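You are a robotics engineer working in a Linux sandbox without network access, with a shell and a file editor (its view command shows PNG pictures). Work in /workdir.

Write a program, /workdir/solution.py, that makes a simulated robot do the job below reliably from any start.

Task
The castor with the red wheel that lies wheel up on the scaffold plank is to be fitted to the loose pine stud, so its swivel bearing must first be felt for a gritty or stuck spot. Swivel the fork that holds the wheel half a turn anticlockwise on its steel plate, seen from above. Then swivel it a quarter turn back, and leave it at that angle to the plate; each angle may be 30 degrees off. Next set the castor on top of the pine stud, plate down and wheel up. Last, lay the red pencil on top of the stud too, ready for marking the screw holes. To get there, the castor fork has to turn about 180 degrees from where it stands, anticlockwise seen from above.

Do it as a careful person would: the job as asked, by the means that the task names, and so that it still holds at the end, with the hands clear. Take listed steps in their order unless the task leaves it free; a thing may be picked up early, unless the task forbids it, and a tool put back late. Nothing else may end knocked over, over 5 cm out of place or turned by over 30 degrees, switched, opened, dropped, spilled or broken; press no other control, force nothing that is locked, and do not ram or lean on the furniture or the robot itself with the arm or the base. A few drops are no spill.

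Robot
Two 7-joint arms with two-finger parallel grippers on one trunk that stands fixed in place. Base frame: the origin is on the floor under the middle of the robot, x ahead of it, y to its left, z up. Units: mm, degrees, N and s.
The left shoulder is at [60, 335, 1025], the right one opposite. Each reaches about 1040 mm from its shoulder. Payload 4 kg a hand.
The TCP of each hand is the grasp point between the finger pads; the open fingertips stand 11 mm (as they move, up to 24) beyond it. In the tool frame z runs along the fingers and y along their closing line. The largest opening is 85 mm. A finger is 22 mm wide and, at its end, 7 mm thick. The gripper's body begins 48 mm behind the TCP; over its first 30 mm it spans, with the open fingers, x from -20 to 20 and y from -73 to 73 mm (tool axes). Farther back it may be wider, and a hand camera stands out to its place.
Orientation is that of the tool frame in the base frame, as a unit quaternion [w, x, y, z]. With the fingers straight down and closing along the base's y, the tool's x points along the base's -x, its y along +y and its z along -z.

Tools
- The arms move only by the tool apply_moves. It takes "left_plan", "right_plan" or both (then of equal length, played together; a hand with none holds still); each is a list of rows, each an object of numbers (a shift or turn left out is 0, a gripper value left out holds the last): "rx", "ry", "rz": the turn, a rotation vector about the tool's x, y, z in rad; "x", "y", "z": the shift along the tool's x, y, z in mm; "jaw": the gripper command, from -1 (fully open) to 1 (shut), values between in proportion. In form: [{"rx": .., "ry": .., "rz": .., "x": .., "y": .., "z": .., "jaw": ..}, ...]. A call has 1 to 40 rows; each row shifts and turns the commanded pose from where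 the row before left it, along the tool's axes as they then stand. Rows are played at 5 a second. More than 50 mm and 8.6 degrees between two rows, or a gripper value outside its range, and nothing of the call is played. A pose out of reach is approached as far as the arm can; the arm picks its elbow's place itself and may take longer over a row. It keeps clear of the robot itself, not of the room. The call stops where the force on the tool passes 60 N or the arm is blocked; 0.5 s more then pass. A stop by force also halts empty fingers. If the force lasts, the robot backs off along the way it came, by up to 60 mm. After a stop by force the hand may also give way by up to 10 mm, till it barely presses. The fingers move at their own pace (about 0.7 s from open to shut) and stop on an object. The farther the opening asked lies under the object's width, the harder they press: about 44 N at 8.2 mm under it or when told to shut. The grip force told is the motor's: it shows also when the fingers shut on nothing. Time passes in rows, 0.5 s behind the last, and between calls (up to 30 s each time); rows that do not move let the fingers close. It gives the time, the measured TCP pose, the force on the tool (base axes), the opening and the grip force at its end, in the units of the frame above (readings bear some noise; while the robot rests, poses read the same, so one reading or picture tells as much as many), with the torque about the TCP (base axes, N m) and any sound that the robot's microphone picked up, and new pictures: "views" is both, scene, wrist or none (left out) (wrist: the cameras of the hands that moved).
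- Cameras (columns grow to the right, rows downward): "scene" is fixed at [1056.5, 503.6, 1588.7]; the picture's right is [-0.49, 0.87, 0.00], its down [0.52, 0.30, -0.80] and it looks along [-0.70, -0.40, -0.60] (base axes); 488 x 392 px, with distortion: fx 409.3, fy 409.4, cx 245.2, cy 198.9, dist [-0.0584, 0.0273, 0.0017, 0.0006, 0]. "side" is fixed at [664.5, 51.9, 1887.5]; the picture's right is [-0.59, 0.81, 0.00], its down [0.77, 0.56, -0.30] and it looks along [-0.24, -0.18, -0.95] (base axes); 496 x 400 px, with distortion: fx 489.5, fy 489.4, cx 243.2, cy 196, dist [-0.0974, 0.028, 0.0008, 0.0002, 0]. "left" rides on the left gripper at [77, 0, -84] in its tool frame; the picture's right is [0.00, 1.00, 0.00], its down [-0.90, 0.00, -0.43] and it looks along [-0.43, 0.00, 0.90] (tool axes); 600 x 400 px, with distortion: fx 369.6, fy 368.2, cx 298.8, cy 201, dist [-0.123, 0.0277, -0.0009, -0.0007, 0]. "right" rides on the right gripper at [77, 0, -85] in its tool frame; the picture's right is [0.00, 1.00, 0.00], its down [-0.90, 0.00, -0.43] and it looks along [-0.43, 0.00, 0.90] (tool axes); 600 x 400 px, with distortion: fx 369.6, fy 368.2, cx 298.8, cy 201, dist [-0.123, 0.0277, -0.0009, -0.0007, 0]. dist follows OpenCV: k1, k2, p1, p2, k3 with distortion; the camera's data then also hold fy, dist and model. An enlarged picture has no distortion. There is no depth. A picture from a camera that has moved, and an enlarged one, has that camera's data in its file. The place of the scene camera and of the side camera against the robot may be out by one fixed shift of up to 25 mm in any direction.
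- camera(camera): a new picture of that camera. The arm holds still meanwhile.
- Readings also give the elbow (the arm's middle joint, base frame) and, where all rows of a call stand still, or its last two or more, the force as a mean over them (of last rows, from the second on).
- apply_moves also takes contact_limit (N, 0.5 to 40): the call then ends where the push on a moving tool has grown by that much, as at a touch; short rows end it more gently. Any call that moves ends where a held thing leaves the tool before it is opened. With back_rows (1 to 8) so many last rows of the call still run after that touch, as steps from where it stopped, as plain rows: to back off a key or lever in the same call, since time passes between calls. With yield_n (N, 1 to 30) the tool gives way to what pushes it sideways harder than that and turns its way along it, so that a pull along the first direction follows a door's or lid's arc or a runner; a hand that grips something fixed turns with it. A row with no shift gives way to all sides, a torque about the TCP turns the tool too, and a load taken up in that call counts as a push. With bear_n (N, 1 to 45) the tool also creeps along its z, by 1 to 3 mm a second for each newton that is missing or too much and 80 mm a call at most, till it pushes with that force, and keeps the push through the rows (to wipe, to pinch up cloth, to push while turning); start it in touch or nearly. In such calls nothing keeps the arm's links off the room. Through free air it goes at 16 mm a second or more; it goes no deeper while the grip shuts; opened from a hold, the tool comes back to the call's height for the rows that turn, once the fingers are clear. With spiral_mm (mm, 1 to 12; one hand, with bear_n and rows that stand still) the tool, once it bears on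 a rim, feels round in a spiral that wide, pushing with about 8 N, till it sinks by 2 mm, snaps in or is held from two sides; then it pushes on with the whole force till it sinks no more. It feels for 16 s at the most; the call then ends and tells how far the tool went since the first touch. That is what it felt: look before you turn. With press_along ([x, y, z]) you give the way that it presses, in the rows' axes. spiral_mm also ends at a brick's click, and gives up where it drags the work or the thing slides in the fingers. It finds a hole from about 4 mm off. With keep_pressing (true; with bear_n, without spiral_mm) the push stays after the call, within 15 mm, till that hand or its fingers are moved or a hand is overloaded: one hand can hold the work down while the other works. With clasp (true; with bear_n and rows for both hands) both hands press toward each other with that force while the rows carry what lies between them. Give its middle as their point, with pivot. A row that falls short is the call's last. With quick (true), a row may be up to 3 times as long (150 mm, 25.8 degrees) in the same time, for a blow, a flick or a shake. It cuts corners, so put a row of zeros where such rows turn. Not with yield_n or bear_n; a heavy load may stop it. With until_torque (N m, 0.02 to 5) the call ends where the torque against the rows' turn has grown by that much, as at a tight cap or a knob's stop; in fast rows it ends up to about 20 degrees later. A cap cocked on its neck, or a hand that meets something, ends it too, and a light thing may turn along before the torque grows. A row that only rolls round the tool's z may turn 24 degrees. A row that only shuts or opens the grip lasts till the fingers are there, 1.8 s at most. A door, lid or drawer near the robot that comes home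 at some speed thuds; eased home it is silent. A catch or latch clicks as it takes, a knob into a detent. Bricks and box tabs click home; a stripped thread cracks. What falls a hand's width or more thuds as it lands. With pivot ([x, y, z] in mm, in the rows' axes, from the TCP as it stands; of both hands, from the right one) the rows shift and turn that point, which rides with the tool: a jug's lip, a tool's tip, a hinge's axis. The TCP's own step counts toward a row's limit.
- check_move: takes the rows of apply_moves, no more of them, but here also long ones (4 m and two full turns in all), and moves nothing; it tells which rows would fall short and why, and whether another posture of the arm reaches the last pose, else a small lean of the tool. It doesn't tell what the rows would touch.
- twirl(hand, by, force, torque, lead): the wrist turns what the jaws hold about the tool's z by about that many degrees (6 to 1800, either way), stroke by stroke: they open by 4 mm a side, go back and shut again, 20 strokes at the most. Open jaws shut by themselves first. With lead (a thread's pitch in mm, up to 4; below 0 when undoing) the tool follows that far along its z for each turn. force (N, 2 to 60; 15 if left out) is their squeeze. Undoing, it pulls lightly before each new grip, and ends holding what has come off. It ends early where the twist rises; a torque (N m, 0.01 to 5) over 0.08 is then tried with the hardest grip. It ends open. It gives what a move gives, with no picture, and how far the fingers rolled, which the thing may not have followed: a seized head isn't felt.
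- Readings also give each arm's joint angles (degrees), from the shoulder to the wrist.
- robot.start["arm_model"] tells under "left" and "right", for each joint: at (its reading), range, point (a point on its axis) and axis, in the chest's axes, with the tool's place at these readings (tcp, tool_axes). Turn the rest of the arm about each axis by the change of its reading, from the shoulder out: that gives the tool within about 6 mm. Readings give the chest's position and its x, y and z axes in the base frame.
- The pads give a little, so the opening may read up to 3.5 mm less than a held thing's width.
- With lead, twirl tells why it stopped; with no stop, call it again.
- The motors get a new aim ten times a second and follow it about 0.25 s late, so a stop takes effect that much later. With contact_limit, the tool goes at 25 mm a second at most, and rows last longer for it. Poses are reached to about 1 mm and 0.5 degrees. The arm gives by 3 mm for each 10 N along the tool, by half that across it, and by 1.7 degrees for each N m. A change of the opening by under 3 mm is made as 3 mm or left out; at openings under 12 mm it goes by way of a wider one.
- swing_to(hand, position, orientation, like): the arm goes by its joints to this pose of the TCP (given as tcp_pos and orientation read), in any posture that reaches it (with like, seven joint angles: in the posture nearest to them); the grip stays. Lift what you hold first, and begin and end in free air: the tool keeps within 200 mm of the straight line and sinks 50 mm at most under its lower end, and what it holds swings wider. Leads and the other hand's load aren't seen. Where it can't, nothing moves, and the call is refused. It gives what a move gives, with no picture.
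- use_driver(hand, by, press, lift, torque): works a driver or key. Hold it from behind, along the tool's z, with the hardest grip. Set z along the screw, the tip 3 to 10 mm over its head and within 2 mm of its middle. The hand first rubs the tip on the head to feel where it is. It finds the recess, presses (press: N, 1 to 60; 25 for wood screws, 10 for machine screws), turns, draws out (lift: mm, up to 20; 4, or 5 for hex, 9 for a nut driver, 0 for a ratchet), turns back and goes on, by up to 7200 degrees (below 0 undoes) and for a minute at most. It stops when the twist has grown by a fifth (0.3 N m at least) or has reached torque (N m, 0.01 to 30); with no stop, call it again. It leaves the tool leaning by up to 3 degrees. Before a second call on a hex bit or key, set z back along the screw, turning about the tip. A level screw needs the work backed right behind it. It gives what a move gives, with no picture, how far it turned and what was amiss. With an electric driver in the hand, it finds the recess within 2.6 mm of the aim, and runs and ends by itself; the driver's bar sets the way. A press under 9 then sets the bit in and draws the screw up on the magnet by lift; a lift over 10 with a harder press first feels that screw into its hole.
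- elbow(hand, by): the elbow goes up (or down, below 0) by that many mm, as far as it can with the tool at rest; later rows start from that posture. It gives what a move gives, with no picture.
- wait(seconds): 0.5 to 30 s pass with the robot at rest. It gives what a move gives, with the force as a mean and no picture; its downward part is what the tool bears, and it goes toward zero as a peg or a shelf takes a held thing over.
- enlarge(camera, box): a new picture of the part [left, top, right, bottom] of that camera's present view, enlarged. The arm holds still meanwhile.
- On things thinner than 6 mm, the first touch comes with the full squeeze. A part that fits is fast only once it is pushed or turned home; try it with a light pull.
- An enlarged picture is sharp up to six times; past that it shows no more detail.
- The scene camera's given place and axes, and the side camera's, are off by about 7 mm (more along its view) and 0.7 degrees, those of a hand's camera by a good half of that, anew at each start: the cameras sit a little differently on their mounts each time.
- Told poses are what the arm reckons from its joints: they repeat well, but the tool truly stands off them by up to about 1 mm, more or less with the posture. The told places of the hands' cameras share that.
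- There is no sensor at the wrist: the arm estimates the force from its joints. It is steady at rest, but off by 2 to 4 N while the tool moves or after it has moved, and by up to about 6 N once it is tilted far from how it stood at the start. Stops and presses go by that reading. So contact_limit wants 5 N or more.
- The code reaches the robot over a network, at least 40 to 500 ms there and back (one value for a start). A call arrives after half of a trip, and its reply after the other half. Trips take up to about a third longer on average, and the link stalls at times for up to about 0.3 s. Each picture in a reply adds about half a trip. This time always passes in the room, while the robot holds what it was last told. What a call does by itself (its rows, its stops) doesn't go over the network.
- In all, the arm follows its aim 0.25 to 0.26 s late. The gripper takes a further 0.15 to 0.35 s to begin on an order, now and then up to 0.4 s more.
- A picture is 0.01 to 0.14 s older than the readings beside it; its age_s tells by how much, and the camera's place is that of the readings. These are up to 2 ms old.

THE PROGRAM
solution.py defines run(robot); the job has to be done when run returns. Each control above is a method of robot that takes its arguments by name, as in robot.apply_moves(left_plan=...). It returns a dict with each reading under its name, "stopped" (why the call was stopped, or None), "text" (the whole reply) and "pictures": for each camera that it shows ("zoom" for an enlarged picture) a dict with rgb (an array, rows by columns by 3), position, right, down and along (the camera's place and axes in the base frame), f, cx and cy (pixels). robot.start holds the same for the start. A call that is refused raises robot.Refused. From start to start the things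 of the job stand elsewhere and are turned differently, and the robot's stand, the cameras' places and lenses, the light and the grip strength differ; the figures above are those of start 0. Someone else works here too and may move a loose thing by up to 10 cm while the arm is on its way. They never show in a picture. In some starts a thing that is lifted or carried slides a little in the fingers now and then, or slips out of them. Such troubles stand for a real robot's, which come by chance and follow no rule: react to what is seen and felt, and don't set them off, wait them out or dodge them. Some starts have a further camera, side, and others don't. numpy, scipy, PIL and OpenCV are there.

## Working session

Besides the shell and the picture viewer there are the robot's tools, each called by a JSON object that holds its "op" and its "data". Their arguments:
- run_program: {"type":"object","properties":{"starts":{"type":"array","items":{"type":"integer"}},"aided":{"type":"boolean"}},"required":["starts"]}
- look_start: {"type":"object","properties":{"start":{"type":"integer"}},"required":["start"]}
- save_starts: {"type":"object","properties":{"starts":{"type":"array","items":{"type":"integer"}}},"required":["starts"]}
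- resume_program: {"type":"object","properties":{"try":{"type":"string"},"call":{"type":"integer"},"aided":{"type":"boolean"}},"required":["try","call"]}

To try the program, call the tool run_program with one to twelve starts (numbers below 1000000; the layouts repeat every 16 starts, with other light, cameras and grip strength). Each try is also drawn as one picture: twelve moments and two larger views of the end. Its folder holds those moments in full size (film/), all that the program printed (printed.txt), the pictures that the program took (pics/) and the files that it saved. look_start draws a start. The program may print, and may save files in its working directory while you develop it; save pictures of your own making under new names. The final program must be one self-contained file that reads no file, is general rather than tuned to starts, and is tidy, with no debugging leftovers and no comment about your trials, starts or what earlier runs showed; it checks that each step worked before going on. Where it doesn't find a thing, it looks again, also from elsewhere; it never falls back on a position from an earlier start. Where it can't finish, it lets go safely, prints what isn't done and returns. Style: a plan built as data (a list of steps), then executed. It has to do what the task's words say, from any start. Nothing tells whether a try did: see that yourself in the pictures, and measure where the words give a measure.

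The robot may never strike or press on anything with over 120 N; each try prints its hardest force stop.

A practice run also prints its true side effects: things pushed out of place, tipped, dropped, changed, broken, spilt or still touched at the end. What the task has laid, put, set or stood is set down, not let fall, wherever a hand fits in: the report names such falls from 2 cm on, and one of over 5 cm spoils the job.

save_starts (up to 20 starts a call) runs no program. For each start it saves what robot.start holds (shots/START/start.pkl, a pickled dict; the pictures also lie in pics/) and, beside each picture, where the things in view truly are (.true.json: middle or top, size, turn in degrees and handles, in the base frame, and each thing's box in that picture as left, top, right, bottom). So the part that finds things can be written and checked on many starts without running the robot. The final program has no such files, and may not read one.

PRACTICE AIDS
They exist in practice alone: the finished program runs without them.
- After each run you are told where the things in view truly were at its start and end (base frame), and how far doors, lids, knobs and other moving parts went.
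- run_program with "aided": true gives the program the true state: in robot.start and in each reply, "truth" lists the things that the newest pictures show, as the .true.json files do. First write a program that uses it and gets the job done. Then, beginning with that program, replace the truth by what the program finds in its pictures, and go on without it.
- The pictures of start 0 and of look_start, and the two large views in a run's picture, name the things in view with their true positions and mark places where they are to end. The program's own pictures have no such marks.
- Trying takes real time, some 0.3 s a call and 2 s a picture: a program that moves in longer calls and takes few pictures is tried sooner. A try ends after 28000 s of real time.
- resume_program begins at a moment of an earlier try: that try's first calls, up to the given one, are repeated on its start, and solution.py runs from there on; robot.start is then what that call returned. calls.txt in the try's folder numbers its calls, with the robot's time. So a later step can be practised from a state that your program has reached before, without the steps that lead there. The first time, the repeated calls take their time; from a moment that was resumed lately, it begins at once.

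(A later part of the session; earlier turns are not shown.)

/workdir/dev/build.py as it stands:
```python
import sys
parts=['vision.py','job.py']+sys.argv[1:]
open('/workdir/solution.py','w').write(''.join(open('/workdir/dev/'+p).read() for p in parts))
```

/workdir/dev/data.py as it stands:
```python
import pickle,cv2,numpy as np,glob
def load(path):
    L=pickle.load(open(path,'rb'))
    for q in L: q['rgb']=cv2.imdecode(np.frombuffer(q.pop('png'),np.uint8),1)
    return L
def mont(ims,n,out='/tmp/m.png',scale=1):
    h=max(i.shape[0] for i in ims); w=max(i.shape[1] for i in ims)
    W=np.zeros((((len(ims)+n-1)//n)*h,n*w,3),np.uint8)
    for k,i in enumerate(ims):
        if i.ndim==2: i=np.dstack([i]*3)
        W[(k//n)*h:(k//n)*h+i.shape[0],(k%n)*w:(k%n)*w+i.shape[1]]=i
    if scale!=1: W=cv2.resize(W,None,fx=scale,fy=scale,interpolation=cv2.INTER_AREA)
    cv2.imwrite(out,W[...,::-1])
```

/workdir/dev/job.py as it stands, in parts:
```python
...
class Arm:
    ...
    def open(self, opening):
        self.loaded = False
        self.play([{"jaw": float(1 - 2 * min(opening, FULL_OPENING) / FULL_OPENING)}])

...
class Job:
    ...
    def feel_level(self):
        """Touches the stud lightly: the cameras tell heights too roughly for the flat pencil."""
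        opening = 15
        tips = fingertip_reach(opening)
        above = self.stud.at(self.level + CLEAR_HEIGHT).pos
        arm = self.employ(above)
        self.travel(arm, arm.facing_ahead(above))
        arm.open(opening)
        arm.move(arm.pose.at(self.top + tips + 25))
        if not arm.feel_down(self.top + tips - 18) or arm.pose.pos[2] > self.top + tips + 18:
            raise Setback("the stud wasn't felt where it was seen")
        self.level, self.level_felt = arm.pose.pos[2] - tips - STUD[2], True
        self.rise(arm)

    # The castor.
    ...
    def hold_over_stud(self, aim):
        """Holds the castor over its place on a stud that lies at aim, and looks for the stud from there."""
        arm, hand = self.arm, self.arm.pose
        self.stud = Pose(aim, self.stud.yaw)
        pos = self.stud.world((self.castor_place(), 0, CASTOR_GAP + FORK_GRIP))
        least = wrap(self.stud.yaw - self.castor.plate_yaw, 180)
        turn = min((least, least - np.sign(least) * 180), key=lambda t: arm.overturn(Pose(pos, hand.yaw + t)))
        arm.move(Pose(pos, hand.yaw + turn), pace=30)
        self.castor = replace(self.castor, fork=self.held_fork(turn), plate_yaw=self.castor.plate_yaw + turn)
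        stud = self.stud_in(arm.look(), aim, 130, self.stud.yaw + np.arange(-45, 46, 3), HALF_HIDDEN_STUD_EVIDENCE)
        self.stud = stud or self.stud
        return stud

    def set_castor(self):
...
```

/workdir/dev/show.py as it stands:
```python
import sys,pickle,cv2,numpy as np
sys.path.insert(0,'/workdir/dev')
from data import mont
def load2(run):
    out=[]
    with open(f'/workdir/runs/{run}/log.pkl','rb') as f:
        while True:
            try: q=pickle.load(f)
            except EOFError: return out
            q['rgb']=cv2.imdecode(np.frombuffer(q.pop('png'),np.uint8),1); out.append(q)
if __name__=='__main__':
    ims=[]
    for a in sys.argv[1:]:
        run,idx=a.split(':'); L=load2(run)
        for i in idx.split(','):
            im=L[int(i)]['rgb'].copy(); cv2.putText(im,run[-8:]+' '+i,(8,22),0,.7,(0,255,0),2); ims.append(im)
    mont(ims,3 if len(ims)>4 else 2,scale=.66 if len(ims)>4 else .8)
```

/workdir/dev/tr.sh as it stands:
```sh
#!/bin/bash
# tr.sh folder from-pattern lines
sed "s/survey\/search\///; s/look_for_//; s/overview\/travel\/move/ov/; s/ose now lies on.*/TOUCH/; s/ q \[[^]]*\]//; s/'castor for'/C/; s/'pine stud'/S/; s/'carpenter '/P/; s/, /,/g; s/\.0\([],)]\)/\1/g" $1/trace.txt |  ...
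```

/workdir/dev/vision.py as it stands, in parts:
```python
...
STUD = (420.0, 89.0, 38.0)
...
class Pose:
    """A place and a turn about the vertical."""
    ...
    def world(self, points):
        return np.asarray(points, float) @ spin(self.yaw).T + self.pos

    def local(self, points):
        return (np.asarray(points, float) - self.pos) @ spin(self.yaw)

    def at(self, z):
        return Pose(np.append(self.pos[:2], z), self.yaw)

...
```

{"op": "run_program", "data": {"starts": [21,24,27,31], "aided": true}}

```text
start 21: the program ran to its end; ended at 175 s after 100 calls; force stops 0; side effects: none; picture: runs/010_start21/film.png
truly, at the start (base frame, mm): castor fork middle [514.0, 80.0, 886.0], turned to -0.0 degrees (shut 0.0, open 360.0); swivel castor middle [520.0, 80.0, 864.0], turned 180.0 degrees; pine stud middle [530.0, -80.0, 879.0], turned -178.0 degrees; carpenter pencil middle [558.0, -229.0, 864.0], turned -175.0 degrees; castor wheel middle [502.0, 80.0, 912.0], turned to -0.0 degrees (shut 0.0, open 360.0)
truly, at the end (base frame, mm): castor fork middle [466.0, -87.0, 925.0], turned to 89.7 degrees (shut 0.0, open 360.0); swivel castor middle [466.0, -80.0, 903.0], turned -178.0 degrees; pine stud middle [530.0, -80.0, 879.0], turned -178.0 degrees; carpenter pencil middle [604.0, -78.0, 901.0], turned -178.0 degrees; castor wheel middle [467.0, -98.0, 951.0], turned to 0.0 degrees (shut 0.0, open 360.0); casing piece middle [550.0, 680.0, 868.0], turned -177.0 degrees
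truly, parts that move: castor fork turns from 0 (shut) to 360 (open) degrees: -0 at the start, -0.4 to 180.2 on the way, 89.7 at the end; castor wheel turns from 0 (shut) to 360 (open) degrees: -0 at the start, -0.1 to 0.1 on the way, 0 at the end
Trying to set the castor on the stud: the stud doesn't show under the castor
Done.

start 24: the program ran to its end; ended at 111 s after 71 calls; force stops 0; side effects: none; picture: runs/010_start24/film.png
truly, at the start (base frame, mm): castor fork middle [514.0, 130.0, 886.0], turned to -0.0 degrees (shut 0.0, open 360.0); swivel castor middle [520.0, 130.0, 864.0], turned 180.0 degrees; pine stud middle [530.0, -30.0, 879.0], turned -178.0 degrees; carpenter pencil middle [503.0, -180.0, 864.0], turned -171.0 degrees; castor wheel middle [502.0, 130.0, 912.0], turned to -0.0 degrees (shut 0.0, open 360.0)
truly, at the end (base frame, mm): castor fork middle [585.0, -36.0, 925.0], turned to 89.8 degrees (shut 0.0, open 360.0); swivel castor middle [585.0, -30.0, 903.0], turned -180.0 degrees; pine stud middle [530.0, -30.0, 879.0], turned -178.0 degrees; carpenter pencil middle [424.0, -35.0, 901.0], turned -179.0 degrees; castor wheel middle [585.0, -48.0, 951.0], turned to 0.2 degrees (shut 0.0, open 360.0); casing piece middle [550.0, 730.0, 868.0], turned -177.0 degrees
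truly, parts that move: castor fork turns from 0 (shut) to 360 (open) degrees: -0 at the start, -0 to 179.8 on the way, 89.8 at the end; castor wheel turns from 0 (shut) to 360 (open) degrees: -0 at the start, -0 to 0.2 on the way, 0.2 at the end
Done.

start 27: the program ran to its end; ended at 120 s after 70 calls; force stops 0; side effects: none; picture: runs/010_start27/film.png
truly, at the start (base frame, mm): castor fork middle [514.0, 80.0, 886.0], turned to -0.0 degrees (shut 0.0, open 360.0); swivel castor middle [520.0, 80.0, 864.0], turned 180.0 degrees; pine stud middle [530.0, -80.0, 879.0], turned -178.0 degrees; carpenter pencil middle [580.0, -199.0, 864.0], turned 3.0 degrees; castor wheel middle [502.0, 80.0, 912.0], turned to -0.0 degrees (shut 0.0, open 360.0)
truly, at the end (base frame, mm): castor fork middle [465.0, -86.0, 925.0], turned to 89.9 degrees (shut 0.0, open 360.0); swivel castor middle [464.0, -80.0, 903.0], turned -178.0 degrees; pine stud middle [530.0, -80.0, 879.0], turned -178.0 degrees; carpenter pencil middle [626.0, -80.0, 901.0], turned 1.0 degrees; castor wheel middle [465.0, -98.0, 951.0], turned to 0.3 degrees (shut 0.0, open 360.0); casing piece middle [550.0, 680.0, 868.0], turned -177.0 degrees
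truly, parts that move: castor fork turns from 0 (shut) to 360 (open) degrees: -0 at the start, -0.5 to 178.2 on the way, 89.9 at the end; castor wheel turns from 0 (shut) to 360 (open) degrees: -0 at the start, -0 to 0.3 on the way, 0.3 at the end
Done.

start 31: the program ran to its end; ended at 122 s after 70 calls; force stops 0; side effects: none; picture: runs/010_start31/film.png
truly, at the start (base frame, mm): castor fork middle [514.0, 80.0, 886.0], turned to -0.0 degrees (shut 0.0, open 360.0); swivel castor middle [520.0, 80.0, 864.0], turned 180.0 degrees; pine stud middle [530.0, -80.0, 879.0], turned -178.0 degrees; carpenter pencil middle [448.0, -207.0, 864.0], turned -148.0 degrees; castor wheel middle [502.0, 80.0, 912.0], turned to -0.0 degrees (shut 0.0, open 360.0); impact driver middle [517.0, -626.0, 891.0], turned -80.0 degrees; battery pack middle [626.0, -596.0, 896.0], turned -80.0 degrees
truly, at the end (base frame, mm): castor fork middle [594.0, -81.0, 925.0], turned to 93.4 degrees (shut 0.0, open 360.0); swivel castor middle [593.0, -75.0, 903.0], turned -178.0 degrees; pine stud middle [530.0, -80.0, 879.0], turned -178.0 degrees; carpenter pencil middle [433.0, -82.0, 901.0], turned -178.0 degrees; castor wheel middle [595.0, -93.0, 951.0], turned to 0.1 degrees (shut 0.0, open 360.0); casing piece middle [550.0, 680.0, 868.0], turned -177.0 degrees
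truly, parts that move: castor fork turns from 0 (shut) to 360 (open) degrees: -0 at the start, -0.5 to 179.6 on the way, 93.4 at the end; castor wheel turns from 0 (shut) to 360 (open) degrees: -0 at the start, -0 to 0.2 on the way, 0.1 at the end
Done.
```

```bash
cd /workdir; dev/tr.sh runs/010_start21 "set_castor/move" 22 150 | grep -v "pic \|note_c"; grep "hold_over_stud" runs/010_start21/trace.txt | grep pic | cut -c1-90; python3 dev/show.py 010_start21:12,13
```

```text
61.8 r set_castor/move 6 P [519.6,81.4,960.8] 271.9 F [2.5,-0.9,-2.5] w 38.1 44.2  
62.9 r set_castor/move 2 P [521.3,81.3,969.9] 272.4 F [2.4,0,-2.5] w 38.1 43.6  
65.0 r set_castor/home_in/hold_over_stud/move 7 P [473.2,-81.7,959.1] 272.9 F [1.8,-0.4,-3.2] w 38.1 43.6  
      see_stud 0.88 ([628,-74.9,897.9],0.8)
66.6 r set_castor/home_in/hold_over_stud/move 2 P [478.1,-76.6,969.9] 271.5 F [1.8,0.2,-4.1] w 38.1 43.2  
      see_stud 1.02 ([688.4,-72.5,897.9],1.5)
68.5 r set_castor/home_in/hold_over_stud/move 4 P [538.5,-77,969.1] 271.9 F [-0.5,-0.3,-3.1] w 38.1 43.7  
      see_stud 1.15 ([589.9,-73.6,897.9],2.2)
71.1 r set_castor/move 7 P [520.4,82.3,970.2] 272.8 F [2.5,0.5,-4.2] w 38.1 43.8  
!! Trying to set the castor on the stud: the stud doesn't show under the castor
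76.7 r let_go/feel_down/move 31 P [521,82.5,908.9] 272.8 F [0.7,-1,-3.5] w 38.1 43.2 TOUCH
79.9 r let_go/release/rise/move 6 P [520,82.4,1019.5] 272.8 F [1.9,-0.8,-3.3] w 60.5 0.0  
84.5 r home_in/castor/ov 12 P [388.6,-72.7,1130.7] 358.1 F [1,-0.5,-2.3] w 85.3 0.0  
86.9 r home_in/castor/ov 5 P [369.8,83.6,1129.5] 360.1 F [2.5,-1.2,-1] w 85.3 0.0  
89.5 r home_in/stud/ov 6 P [440.2,-63.7,1130.5] 356.4 F [2.9,-0.7,-1.2] w 85.3 0.1  
   pic 12 set_castor/home_in/hold_over_stud {'castor for': ([473.0, -82.0, 921.0], 90.5), 
   pic 13 set_castor/home_in/hold_over_stud {'castor for': ([478.0, -77.0, 932.0], 90.5), 
   pic 14 set_castor/home_in/hold_over_stud {'castor for': ([538.0, -77.0, 932.0], 90.5), 
   pic 23 set_castor/home_in/hold_over_stud {'castor for': ([465.0, -85.0, 931.0], 90.3), 
```

View /tmp/m.png

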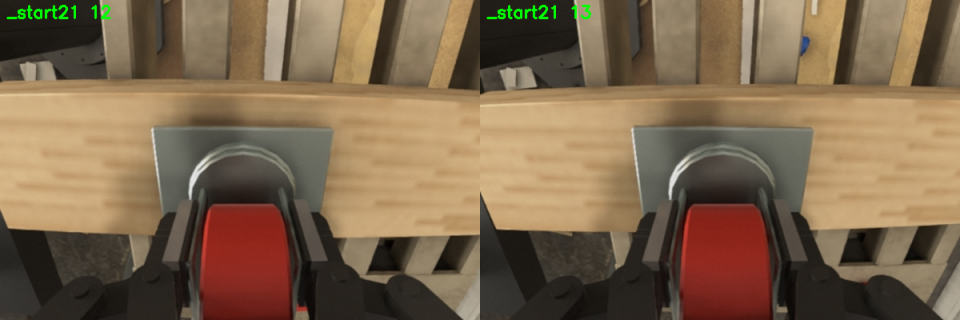

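```bash
cd /workdir/dev; cat > edit.py <<'E'
def edit(path,*pairs):
    s=open('/workdir/dev/'+path).read()
    for a,b in zip(pairs[::2],pairs[1::2]):
        assert s.count(a)==1,(s.count(a),a)
        s=s.replace(a,b)
    open('/workdir/dev/'+path,'w').write(s)
E
python3 - <<'E'
from edit import edit
edit('job.py','''        self.stud = stud or self.stud
        return stud
''','''        if stud is None:
            return None
        along = stud.local(aim)[0]  # its ends don't show from here
        self.stud = Pose(stud.world((along, 0, 0)), stud.yaw)
        return self.stud
''','''tips - STUD[2], True
''','''tips - STUD[2], True
        self.stud = self.stud.at(self.top)
''')
E
python3 build.py debug.py
```

```text
(no output)
```

{"op": "run_program", "data": {"starts": [100,101,102,103,104,105,106,107,108,109,110,111]}}

```text
start 100: the program ran to its end; ended at 132 s after 71 calls; force stops 0; side effects: none; picture: runs/011_start100/film.png
truly, at the start (base frame, mm): castor fork middle [514.0, 80.0, 886.0], turned to -0.0 degrees (shut 0.0, open 360.0); swivel castor middle [520.0, 80.0, 864.0], turned 180.0 degrees; pine stud middle [530.0, -80.0, 879.0], turned -178.0 degrees; carpenter pencil middle [570.0, -213.0, 864.0], turned 153.0 degrees; castor wheel middle [502.0, 80.0, 912.0], turned to -0.0 degrees (shut 0.0, open 360.0); impact driver middle [517.0, -626.0, 891.0], turned -80.0 degrees; battery pack middle [626.0, -596.0, 896.0], turned -80.0 degrees
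truly, at the end (base frame, mm): castor fork middle [466.0, -86.0, 925.0], turned to 91.0 degrees (shut 0.0, open 360.0); swivel castor middle [466.0, -80.0, 903.0], turned -179.0 degrees; pine stud middle [530.0, -80.0, 879.0], turned -178.0 degrees; carpenter pencil middle [606.0, -82.0, 901.0], turned -178.0 degrees; castor wheel middle [467.0, -98.0, 951.0], turned to -0.1 degrees (shut 0.0, open 360.0); casing piece middle [550.0, 680.0, 868.0], turned -177.0 degrees
truly, parts that move: castor fork turns from 0 (shut) to 360 (open) degrees: -0 at the start, -0.2 to 180.9 on the way, 91 at the end; castor wheel turns from 0 (shut) to 360 (open) degrees: -0 at the start, -0.2 to -0 on the way, -0.1 at the end
Done.

start 101: the program ran to its end; ended at 155 s after 91 calls; force stops 0; side effects: none; picture: runs/011_start101/film.png
truly, at the start (base frame, mm): castor fork middle [514.0, 80.0, 886.0], turned to -0.0 degrees (shut 0.0, open 360.0); swivel castor middle [520.0, 80.0, 864.0], turned 180.0 degrees; pine stud middle [530.0, -80.0, 879.0], turned -178.0 degrees; carpenter pencil middle [558.0, -229.0, 864.0], turned -175.0 degrees; castor wheel middle [502.0, 80.0, 912.0], turned to -0.0 degrees (shut 0.0, open 360.0)
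truly, at the end (base frame, mm): castor fork middle [464.0, -86.0, 925.0], turned to 79.6 degrees (shut 0.0, open 360.0); swivel castor middle [465.0, -80.0, 903.0], turned -177.0 degrees; pine stud middle [530.0, -80.0, 879.0], turned -178.0 degrees; carpenter pencil middle [605.0, -78.0, 901.0], turned -177.0 degrees; castor wheel middle [462.0, -97.0, 951.0], turned to 25.7 degrees (shut 0.0, open 360.0); casing piece middle [550.0, 680.0, 868.0], turned -177.0 degrees
truly, parts that move: castor fork turns from 0 (shut) to 360 (open) degrees: -0 at the start, -0 to 178.4 on the way, 79.6 at the end; castor wheel turns from 0 (shut) to 360 (open) degrees: -0 at the start, -0 to 25.8 on the way, 25.7 at the end
Trying to set the castor on the stud: what the hand held has slipped out
Done.

start 102: the program ran to its end; ended at 106 s after 69 calls; force stops 0; side effects: none; picture: runs/011_start102/film.png
truly, at the start (base frame, mm): castor fork middle [514.0, 80.0, 886.0], turned to -0.0 degrees (shut 0.0, open 360.0); swivel castor middle [520.0, 80.0, 864.0], turned 180.0 degrees; pine stud middle [530.0, -80.0, 879.0], turned -178.0 degrees; carpenter pencil middle [523.0, -234.0, 864.0], turned 50.0 degrees; castor wheel middle [502.0, 80.0, 912.0], turned to -0.0 degrees (shut 0.0, open 360.0); impact driver middle [517.0, -626.0, 891.0], turned -80.0 degrees; impact driver direction switch middle [495.0, -630.0, 887.0], slid to -0.0 (shut 0.0, open 7.0); battery pack middle [626.0, -596.0, 896.0], turned -80.0 degrees; impact driver trigger middle [517.0, -646.0, 891.0], slid to -0.0 (shut 0.0, open 8.0)
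truly, at the end (base frame, mm): castor fork middle [589.0, -80.0, 925.0], turned to 91.1 degrees (shut 0.0, open 360.0); swivel castor middle [588.0, -74.0, 903.0], turned -178.0 degrees; pine stud middle [530.0, -80.0, 879.0], turned -178.0 degrees; carpenter pencil middle [450.0, -80.0, 901.0], turned 2.0 degrees; castor wheel middle [589.0, -92.0, 951.0], turned to 0.1 degrees (shut 0.0, open 360.0); casing piece middle [550.0, 680.0, 868.0], turned -177.0 degrees
truly, parts that move: castor fork turns from 0 (shut) to 360 (open) degrees: -0 at the start, -0.3 to 180.5 on the way, 91.1 at the end; castor wheel turns from 0 (shut) to 360 (open) degrees: -0 at the start, -0 to 0.2 on the way, 0.1 at the end; impact driver direction switch slides from 0 (shut) to 7 (open) mm: -0 at the start, -0 to -0 on the way, -0 at the end; impact driver trigger slides from 0 (shut) to 8 (open) mm: -0 at the start, -0 to -0 on the way, -0 at the end
Done.

start 103: the program ran to its end; ended at 123 s after 74 calls; force stops 0; side effects: none; picture: runs/011_start103/film.png
truly, at the start (base frame, mm): castor fork middle [514.0, 80.0, 886.0], turned to -0.0 degrees (shut 0.0, open 360.0); swivel castor middle [520.0, 80.0, 864.0], turned 180.0 degrees; pine stud middle [530.0, -80.0, 879.0], turned -178.0 degrees; carpenter pencil middle [619.0, -236.0, 864.0], turned -7.0 degrees; castor wheel middle [502.0, 80.0, 912.0], turned to -0.0 degrees (shut 0.0, open 360.0); impact driver middle [517.0, -626.0, 891.0], turned -80.0 degrees; impact driver direction switch middle [495.0, -630.0, 887.0], slid to -0.0 (shut 0.0, open 7.0); battery pack middle [626.0, -596.0, 896.0], turned -80.0 degrees; impact driver trigger middle [517.0, -646.0, 891.0],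 slid to -0.0 (shut 0.0, open 8.0)
truly, at the end (base frame, mm): castor fork middle [593.0, -80.0, 925.0], turned to 93.3 degrees (shut 0.0, open 360.0); swivel castor middle [593.0, -74.0, 903.0], turned 179.0 degrees; pine stud middle [530.0, -80.0, 879.0], turned -178.0 degrees; carpenter pencil middle [455.0, -81.0, 901.0], turned 2.0 degrees; castor wheel middle [594.0, -92.0, 951.0], turned to 0.2 degrees (shut 0.0, open 360.0); casing piece middle [550.0, 680.0, 868.0], turned -177.0 degrees
truly, parts that move: castor fork turns from 0 (shut) to 360 (open) degrees: -0 at the start, -1.1 to 178.8 on the way, 93.3 at the end; castor wheel turns from 0 (shut) to 360 (open) degrees: -0 at the start, -0 to 0.2 on the way, 0.2 at the end; impact driver direction switch slides from 0 (shut) to 7 (open) mm: -0 at the start, -0 to -0 on the way, -0 at the end; impact driver trigger slides from 0 (shut) to 8 (open) mm: -0 at the start, -0 to -0 on the way, -0 at the end
Done.

start 104: the program ran to its end; ended at 112 s after 69 calls; force stops 0; side effects: none; picture: runs/011_start104/film.png
truly, at the start (base frame, mm): castor fork middle [514.0, 130.0, 886.0], turned to -0.0 degrees (shut 0.0, open 360.0); swivel castor middle [520.0, 130.0, 864.0], turned 180.0 degrees; pine stud middle [530.0, -30.0, 879.0], turned -178.0 degrees; carpenter pencil middle [503.0, -180.0, 864.0], turned -171.0 degrees; castor wheel middle [502.0, 130.0, 912.0], turned to -0.0 degrees (shut 0.0, open 360.0); impact driver middle [517.0, -576.0, 891.0], turned -80.0 degrees
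truly, at the end (base frame, mm): castor fork middle [592.0, -35.0, 925.0], turned to 91.5 degrees (shut 0.0, open 360.0); swivel castor middle [592.0, -29.0, 903.0], turned -179.0 degrees; pine stud middle [530.0, -30.0, 879.0], turned -178.0 degrees; carpenter pencil middle [437.0, -34.0, 901.0], turned -178.0 degrees; castor wheel middle [593.0, -47.0, 951.0], turned to -4.0 degrees (shut 0.0, open 360.0); casing piece middle [550.0, 730.0, 868.0], turned -177.0 degrees
truly, parts that move: castor fork turns from 0 (shut) to 360 (open) degrees: -0 at the start, -0 to 179.6 on the way, 91.5 at the end; castor wheel turns from 0 (shut) to 360 (open) degrees: -0 at the start, -4 to 1.5 on the way, -4 at the end; impact driver trigger slides from 0 (shut) to 8 (open) mm: -0 at the start, -0 to -0 on the way, -0 at the end
Done.

start 105: the program ran to its end; ended at 108 s after 70 calls; force stops 0; side effects: none; picture: runs/011_start105/film.png
truly, at the start (base frame, mm): castor fork middle [514.0, 80.0, 886.0], turned to -0.0 degrees (shut 0.0, open 360.0); swivel castor middle [520.0, 80.0, 864.0], turned 180.0 degrees; pine stud middle [530.0, -80.0, 879.0], turned -178.0 degrees; carpenter pencil middle [497.0, -220.0, 864.0], turned 180.0 degrees; castor wheel middle [502.0, 80.0, 912.0], turned to -0.0 degrees (shut 0.0, open 360.0)
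truly, at the end (base frame, mm): castor fork middle [590.0, -83.0, 925.0], turned to 92.0 degrees (shut 0.0, open 360.0); swivel castor middle [590.0, -77.0, 903.0], turned 180.0 degrees; pine stud middle [530.0, -80.0, 879.0], turned -178.0 degrees; carpenter pencil middle [429.0, -82.0, 901.0], turned -178.0 degrees; castor wheel middle [590.0, -95.0, 951.0], turned to 0.3 degrees (shut 0.0, open 360.0); casing piece middle [550.0, 680.0, 868.0], turned -177.0 degrees
truly, parts that move: castor fork turns from 0 (shut) to 360 (open) degrees: -0 at the start, -0 to 179.4 on the way, 92 at the end; castor wheel turns from 0 (shut) to 360 (open) degrees: -0 at the start, -0 to 0.3 on the way, 0.3 at the end; impact driver direction switch slides from 0 (shut) to 7 (open) mm: -0 at the start, -0 to -0 on the way, -0 at the end; impact driver trigger slides from 0 (shut) to 8 (open) mm: -0 at the start, -0 to -0 on the way, -0 at the end
Done.

start 106: the program ran to its end; ended at 121 s after 70 calls; force stops 0; side effects: none; picture: runs/011_start106/film.png
truly, at the start (base frame, mm): castor fork middle [514.0, 130.0, 886.0], turned to -0.0 degrees (shut 0.0, open 360.0); swivel castor middle [520.0, 130.0, 864.0], turned -180.0 degrees; pine stud middle [530.0, -30.0, 879.0], turned -178.0 degrees; carpenter pencil middle [628.0, -160.0, 864.0], turned 175.0 degrees; castor wheel middle [502.0, 130.0, 912.0], turned to -0.0 degrees (shut 0.0, open 360.0)
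truly, at the end (base frame, mm): castor fork middle [470.0, -42.0, 925.0], turned to 89.4 degrees (shut 0.0, open 360.0); swivel castor middle [470.0, -36.0, 903.0], turned -177.0 degrees; pine stud middle [530.0, -30.0, 879.0], turned -178.0 degrees; carpenter pencil middle [607.0, -28.0, 901.0], turned -179.0 degrees; castor wheel middle [471.0, -54.0, 951.0], turned to 0.2 degrees (shut 0.0, open 360.0); casing piece middle [550.0, 730.0, 868.0], turned -177.0 degrees
truly, parts that move: castor fork turns from 0 (shut) to 360 (open) degrees: -0 at the start, -0 to 179.3 on the way, 89.4 at the end; castor wheel turns from 0 (shut) to 360 (open) degrees: -0 at the start, -0 to 0.2 on the way, 0.2 at the end
Done.

start 107: the program ran to its end; ended at 138 s after 87 calls; force stops 0; side effects: none; picture: runs/011_start107/film.png
truly, at the start (base frame, mm): castor fork middle [514.0, 80.0, 886.0], turned to -0.0 degrees (shut 0.0, open 360.0); swivel castor middle [520.0, 80.0, 864.0], turned 180.0 degrees; pine stud middle [530.0, -80.0, 879.0], turned -178.0 degrees; carpenter pencil middle [580.0, -199.0, 864.0], turned 3.0 degrees; castor wheel middle [502.0, 80.0, 912.0], turned to -0.0 degrees (shut 0.0, open 360.0)
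truly, at the end (base frame, mm): castor fork middle [467.0, -86.0, 925.0], turned to 91.0 degrees (shut 0.0, open 360.0); swivel castor middle [467.0, -80.0, 903.0], turned -180.0 degrees; pine stud middle [530.0, -80.0, 879.0], turned -178.0 degrees; carpenter pencil middle [629.0, -78.0, 901.0], turned 2.0 degrees; castor wheel middle [467.0, -98.0, 951.0], turned to -0.2 degrees (shut 0.0, open 360.0); casing piece middle [550.0, 680.0, 868.0], turned -177.0 degrees
truly, parts that move: castor fork turns from 0 (shut) to 360 (open) degrees: -0 at the start, -0 to 178.9 on the way, 91 at the end; castor wheel turns from 0 (shut) to 360 (open) degrees: -0 at the start, -0.2 to 0.9 on the way, -0.2 at the end
Trying to lay the pencil on the stud: the pencil isn't where it was
Done.

start 108: the program ran to its end; ended at 119 s after 70 calls; force stops 0; side effects: none; picture: runs/011_start108/film.png
truly, at the start (base frame, mm): castor fork middle [514.0, 80.0, 886.0], turned to -0.0 degrees (shut 0.0, open 360.0); swivel castor middle [520.0, 80.0, 864.0], turned 180.0 degrees; pine stud middle [530.0, -80.0, 879.0], turned -178.0 degrees; carpenter pencil middle [497.0, -220.0, 864.0], turned 180.0 degrees; castor wheel middle [502.0, 80.0, 912.0], turned to -0.0 degrees (shut 0.0, open 360.0); impact driver middle [517.0, -626.0, 891.0], turned -80.0 degrees; battery pack middle [626.0, -596.0, 896.0], turned -80.0 degrees
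truly, at the end (base frame, mm): castor fork middle [592.0, -81.0, 925.0], turned to 93.5 degrees (shut 0.0, open 360.0); swivel castor middle [591.0, -75.0, 903.0], turned -180.0 degrees; pine stud middle [530.0, -80.0, 879.0], turned -178.0 degrees; carpenter pencil middle [431.0, -85.0, 901.0], turned -178.0 degrees; castor wheel middle [593.0, -93.0, 951.0], turned to 0.0 degrees (shut 0.0, open 360.0); casing piece middle [550.0, 680.0, 868.0], turned -177.0 degrees
truly, parts that move: castor fork turns from 0 (shut) to 360 (open) degrees: -0 at the start, -0.1 to 180.6 on the way, 93.5 at the end; castor wheel turns from 0 (shut) to 360 (open) degrees: -0 at the start, -0 to 0.1 on the way, 0 at the end; impact driver direction switch slides from 0 (shut) to 7 (open) mm: -0 at the start, -0 to -0 on the way, -0 at the end; impact driver trigger slides from 0 (shut) to 8 (open) mm: -0 at the start, -0 to -0 on the way, -0 at the end
Done.

start 109: the program ran to its end; ended at 139 s after 85 calls; force stops 0; side effects: none; picture: runs/011_start109/film.png
truly, at the start (base frame, mm): castor fork middle [514.0, 80.0, 886.0], turned to -0.0 degrees (shut 0.0, open 360.0); swivel castor middle [520.0, 80.0, 864.0], turned 180.0 degrees; pine stud middle [530.0, -80.0, 879.0], turned -178.0 degrees; carpenter pencil middle [518.0, -199.0, 864.0], turned 174.0 degrees; castor wheel middle [502.0, 80.0, 912.0], turned to -0.0 degrees (shut 0.0, open 360.0); battery pack middle [626.0, -596.0, 896.0], turned -80.0 degrees
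truly, at the end (base frame, mm): castor fork middle [593.0, -81.0, 925.0], turned to 90.9 degrees (shut 0.0, open 360.0); swivel castor middle [593.0, -75.0, 903.0], turned -178.0 degrees; pine stud middle [530.0, -80.0, 879.0], turned -178.0 degrees; carpenter pencil middle [433.0, -84.0, 901.0], turned -178.0 degrees; castor wheel middle [594.0, -93.0, 951.0], turned to 0.1 degrees (shut 0.0, open 360.0)
truly, parts that move: castor fork turns from 0 (shut) to 360 (open) degrees: -0 at the start, -0 to 179 on the way, 90.9 at the end; castor wheel turns from 0 (shut) to 360 (open) degrees: -0 at the start, -0 to 0.1 on the way, 0.1 at the end
Trying to lay the pencil on the stud: the pencil isn't where it was
Done.

start 110: the program ran to its end; ended at 144 s after 93 calls; force stops 0; side effects: none; picture: runs/011_start110/film.png
truly, at the start (base frame, mm): castor fork middle [514.0, 80.0, 886.0], turned to -0.0 degrees (shut 0.0, open 360.0); swivel castor middle [520.0, 80.0, 864.0], turned -180.0 degrees; pine stud middle [530.0, -80.0, 879.0], turned -178.0 degrees; carpenter pencil middle [583.0, -222.0, 864.0], turned 168.0 degrees; castor wheel middle [502.0, 80.0, 912.0], turned to -0.0 degrees (shut 0.0, open 360.0)
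truly, at the end (base frame, mm): castor fork middle [464.0, -87.0, 925.0], turned to 92.7 degrees (shut 0.0, open 360.0); swivel castor middle [463.0, -81.0, 903.0], turned 180.0 degrees; pine stud middle [530.0, -80.0, 879.0], turned -178.0 degrees; carpenter pencil middle [603.0, -77.0, 901.0], turned -178.0 degrees; castor wheel middle [464.0, -99.0, 951.0], turned to -0.0 degrees (shut 0.0, open 360.0); casing piece middle [550.0, 680.0, 868.0], turned -177.0 degrees
truly, parts that move: castor fork turns from 0 (shut) to 360 (open) degrees: -0 at the start, -0 to 179.2 on the way, 92.7 at the end; castor wheel turns from 0 (shut) to 360 (open) degrees: -0 at the start, -0 to 0.1 on the way, -0 at the end
Trying to lay the pencil on the stud: the pencil isn't where it was
Done.

start 111: the program ran to its end; ended at 121 s after 71 calls; force stops 0; side effects: none; picture: runs/011_start111/film.png
truly, at the start (base frame, mm): castor fork middle [514.0, 80.0, 886.0], turned to -0.0 degrees (shut 0.0, open 360.0); swivel castor middle [520.0, 80.0, 864.0], turned 180.0 degrees; pine stud middle [530.0, -80.0, 879.0], turned -178.0 degrees; carpenter pencil middle [448.0, -207.0, 864.0], turned -148.0 degrees; castor wheel middle [502.0, 80.0, 912.0], turned to -0.0 degrees (shut 0.0, open 360.0)
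truly, at the end (base frame, mm): castor fork middle [593.0, -84.0, 925.0], turned to 91.8 degrees (shut 0.0, open 360.0); swivel castor middle [592.0, -78.0, 903.0], turned -175.0 degrees; pine stud middle [530.0, -80.0, 879.0], turned -178.0 degrees; carpenter pencil middle [431.0, -85.0, 901.0], turned -178.0 degrees; castor wheel middle [594.0, -96.0, 951.0], turned to 0.0 degrees (shut 0.0, open 360.0); casing piece middle [550.0, 680.0, 868.0], turned -177.0 degrees
truly, parts that move: castor fork turns from 0 (shut) to 360 (open) degrees: -0 at the start, -0 to 181 on the way, 91.8 at the end; castor wheel turns from 0 (shut) to 360 (open) degrees: -0 at the start, -0.1 to 0.2 on the way, 0 at the end
Done.
```

```bash
cd /workdir; ls runs | tail -15; wc -l dev/vision.py dev/job.py dev/debug.py; cat dev/tr.sh
```

```text
010_start24
010_start27
010_start31
011_start100
011_start101
011_start102
011_start103
011_start104
011_start105
011_start106
011_start107
011_start108
011_start109
011_start110
011_start111
  440 dev/vision.py
  585 dev/job.py
   62 dev/debug.py
 1087 total
#!/bin/bash
# tr.sh folder from-pattern lines
sed "s/survey\/search\///; s/look_for_//; s/overview\/travel\/move/ov/; s/ose now lies on.*/TOUCH/; s/ q \[[^]]*\]//; s/'castor for'/C/; s/'pine stud'/S/; s/'carpenter '/P/; s/, /,/g; s/\.0\([],)]\)/\1/g" $1/trace.txt | grep -v "/open " | awk -v p="$2" -v n=${3:-30} '!f && $0~p {f=1} f && n-->0' | cut -c1-${4:-170}
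```

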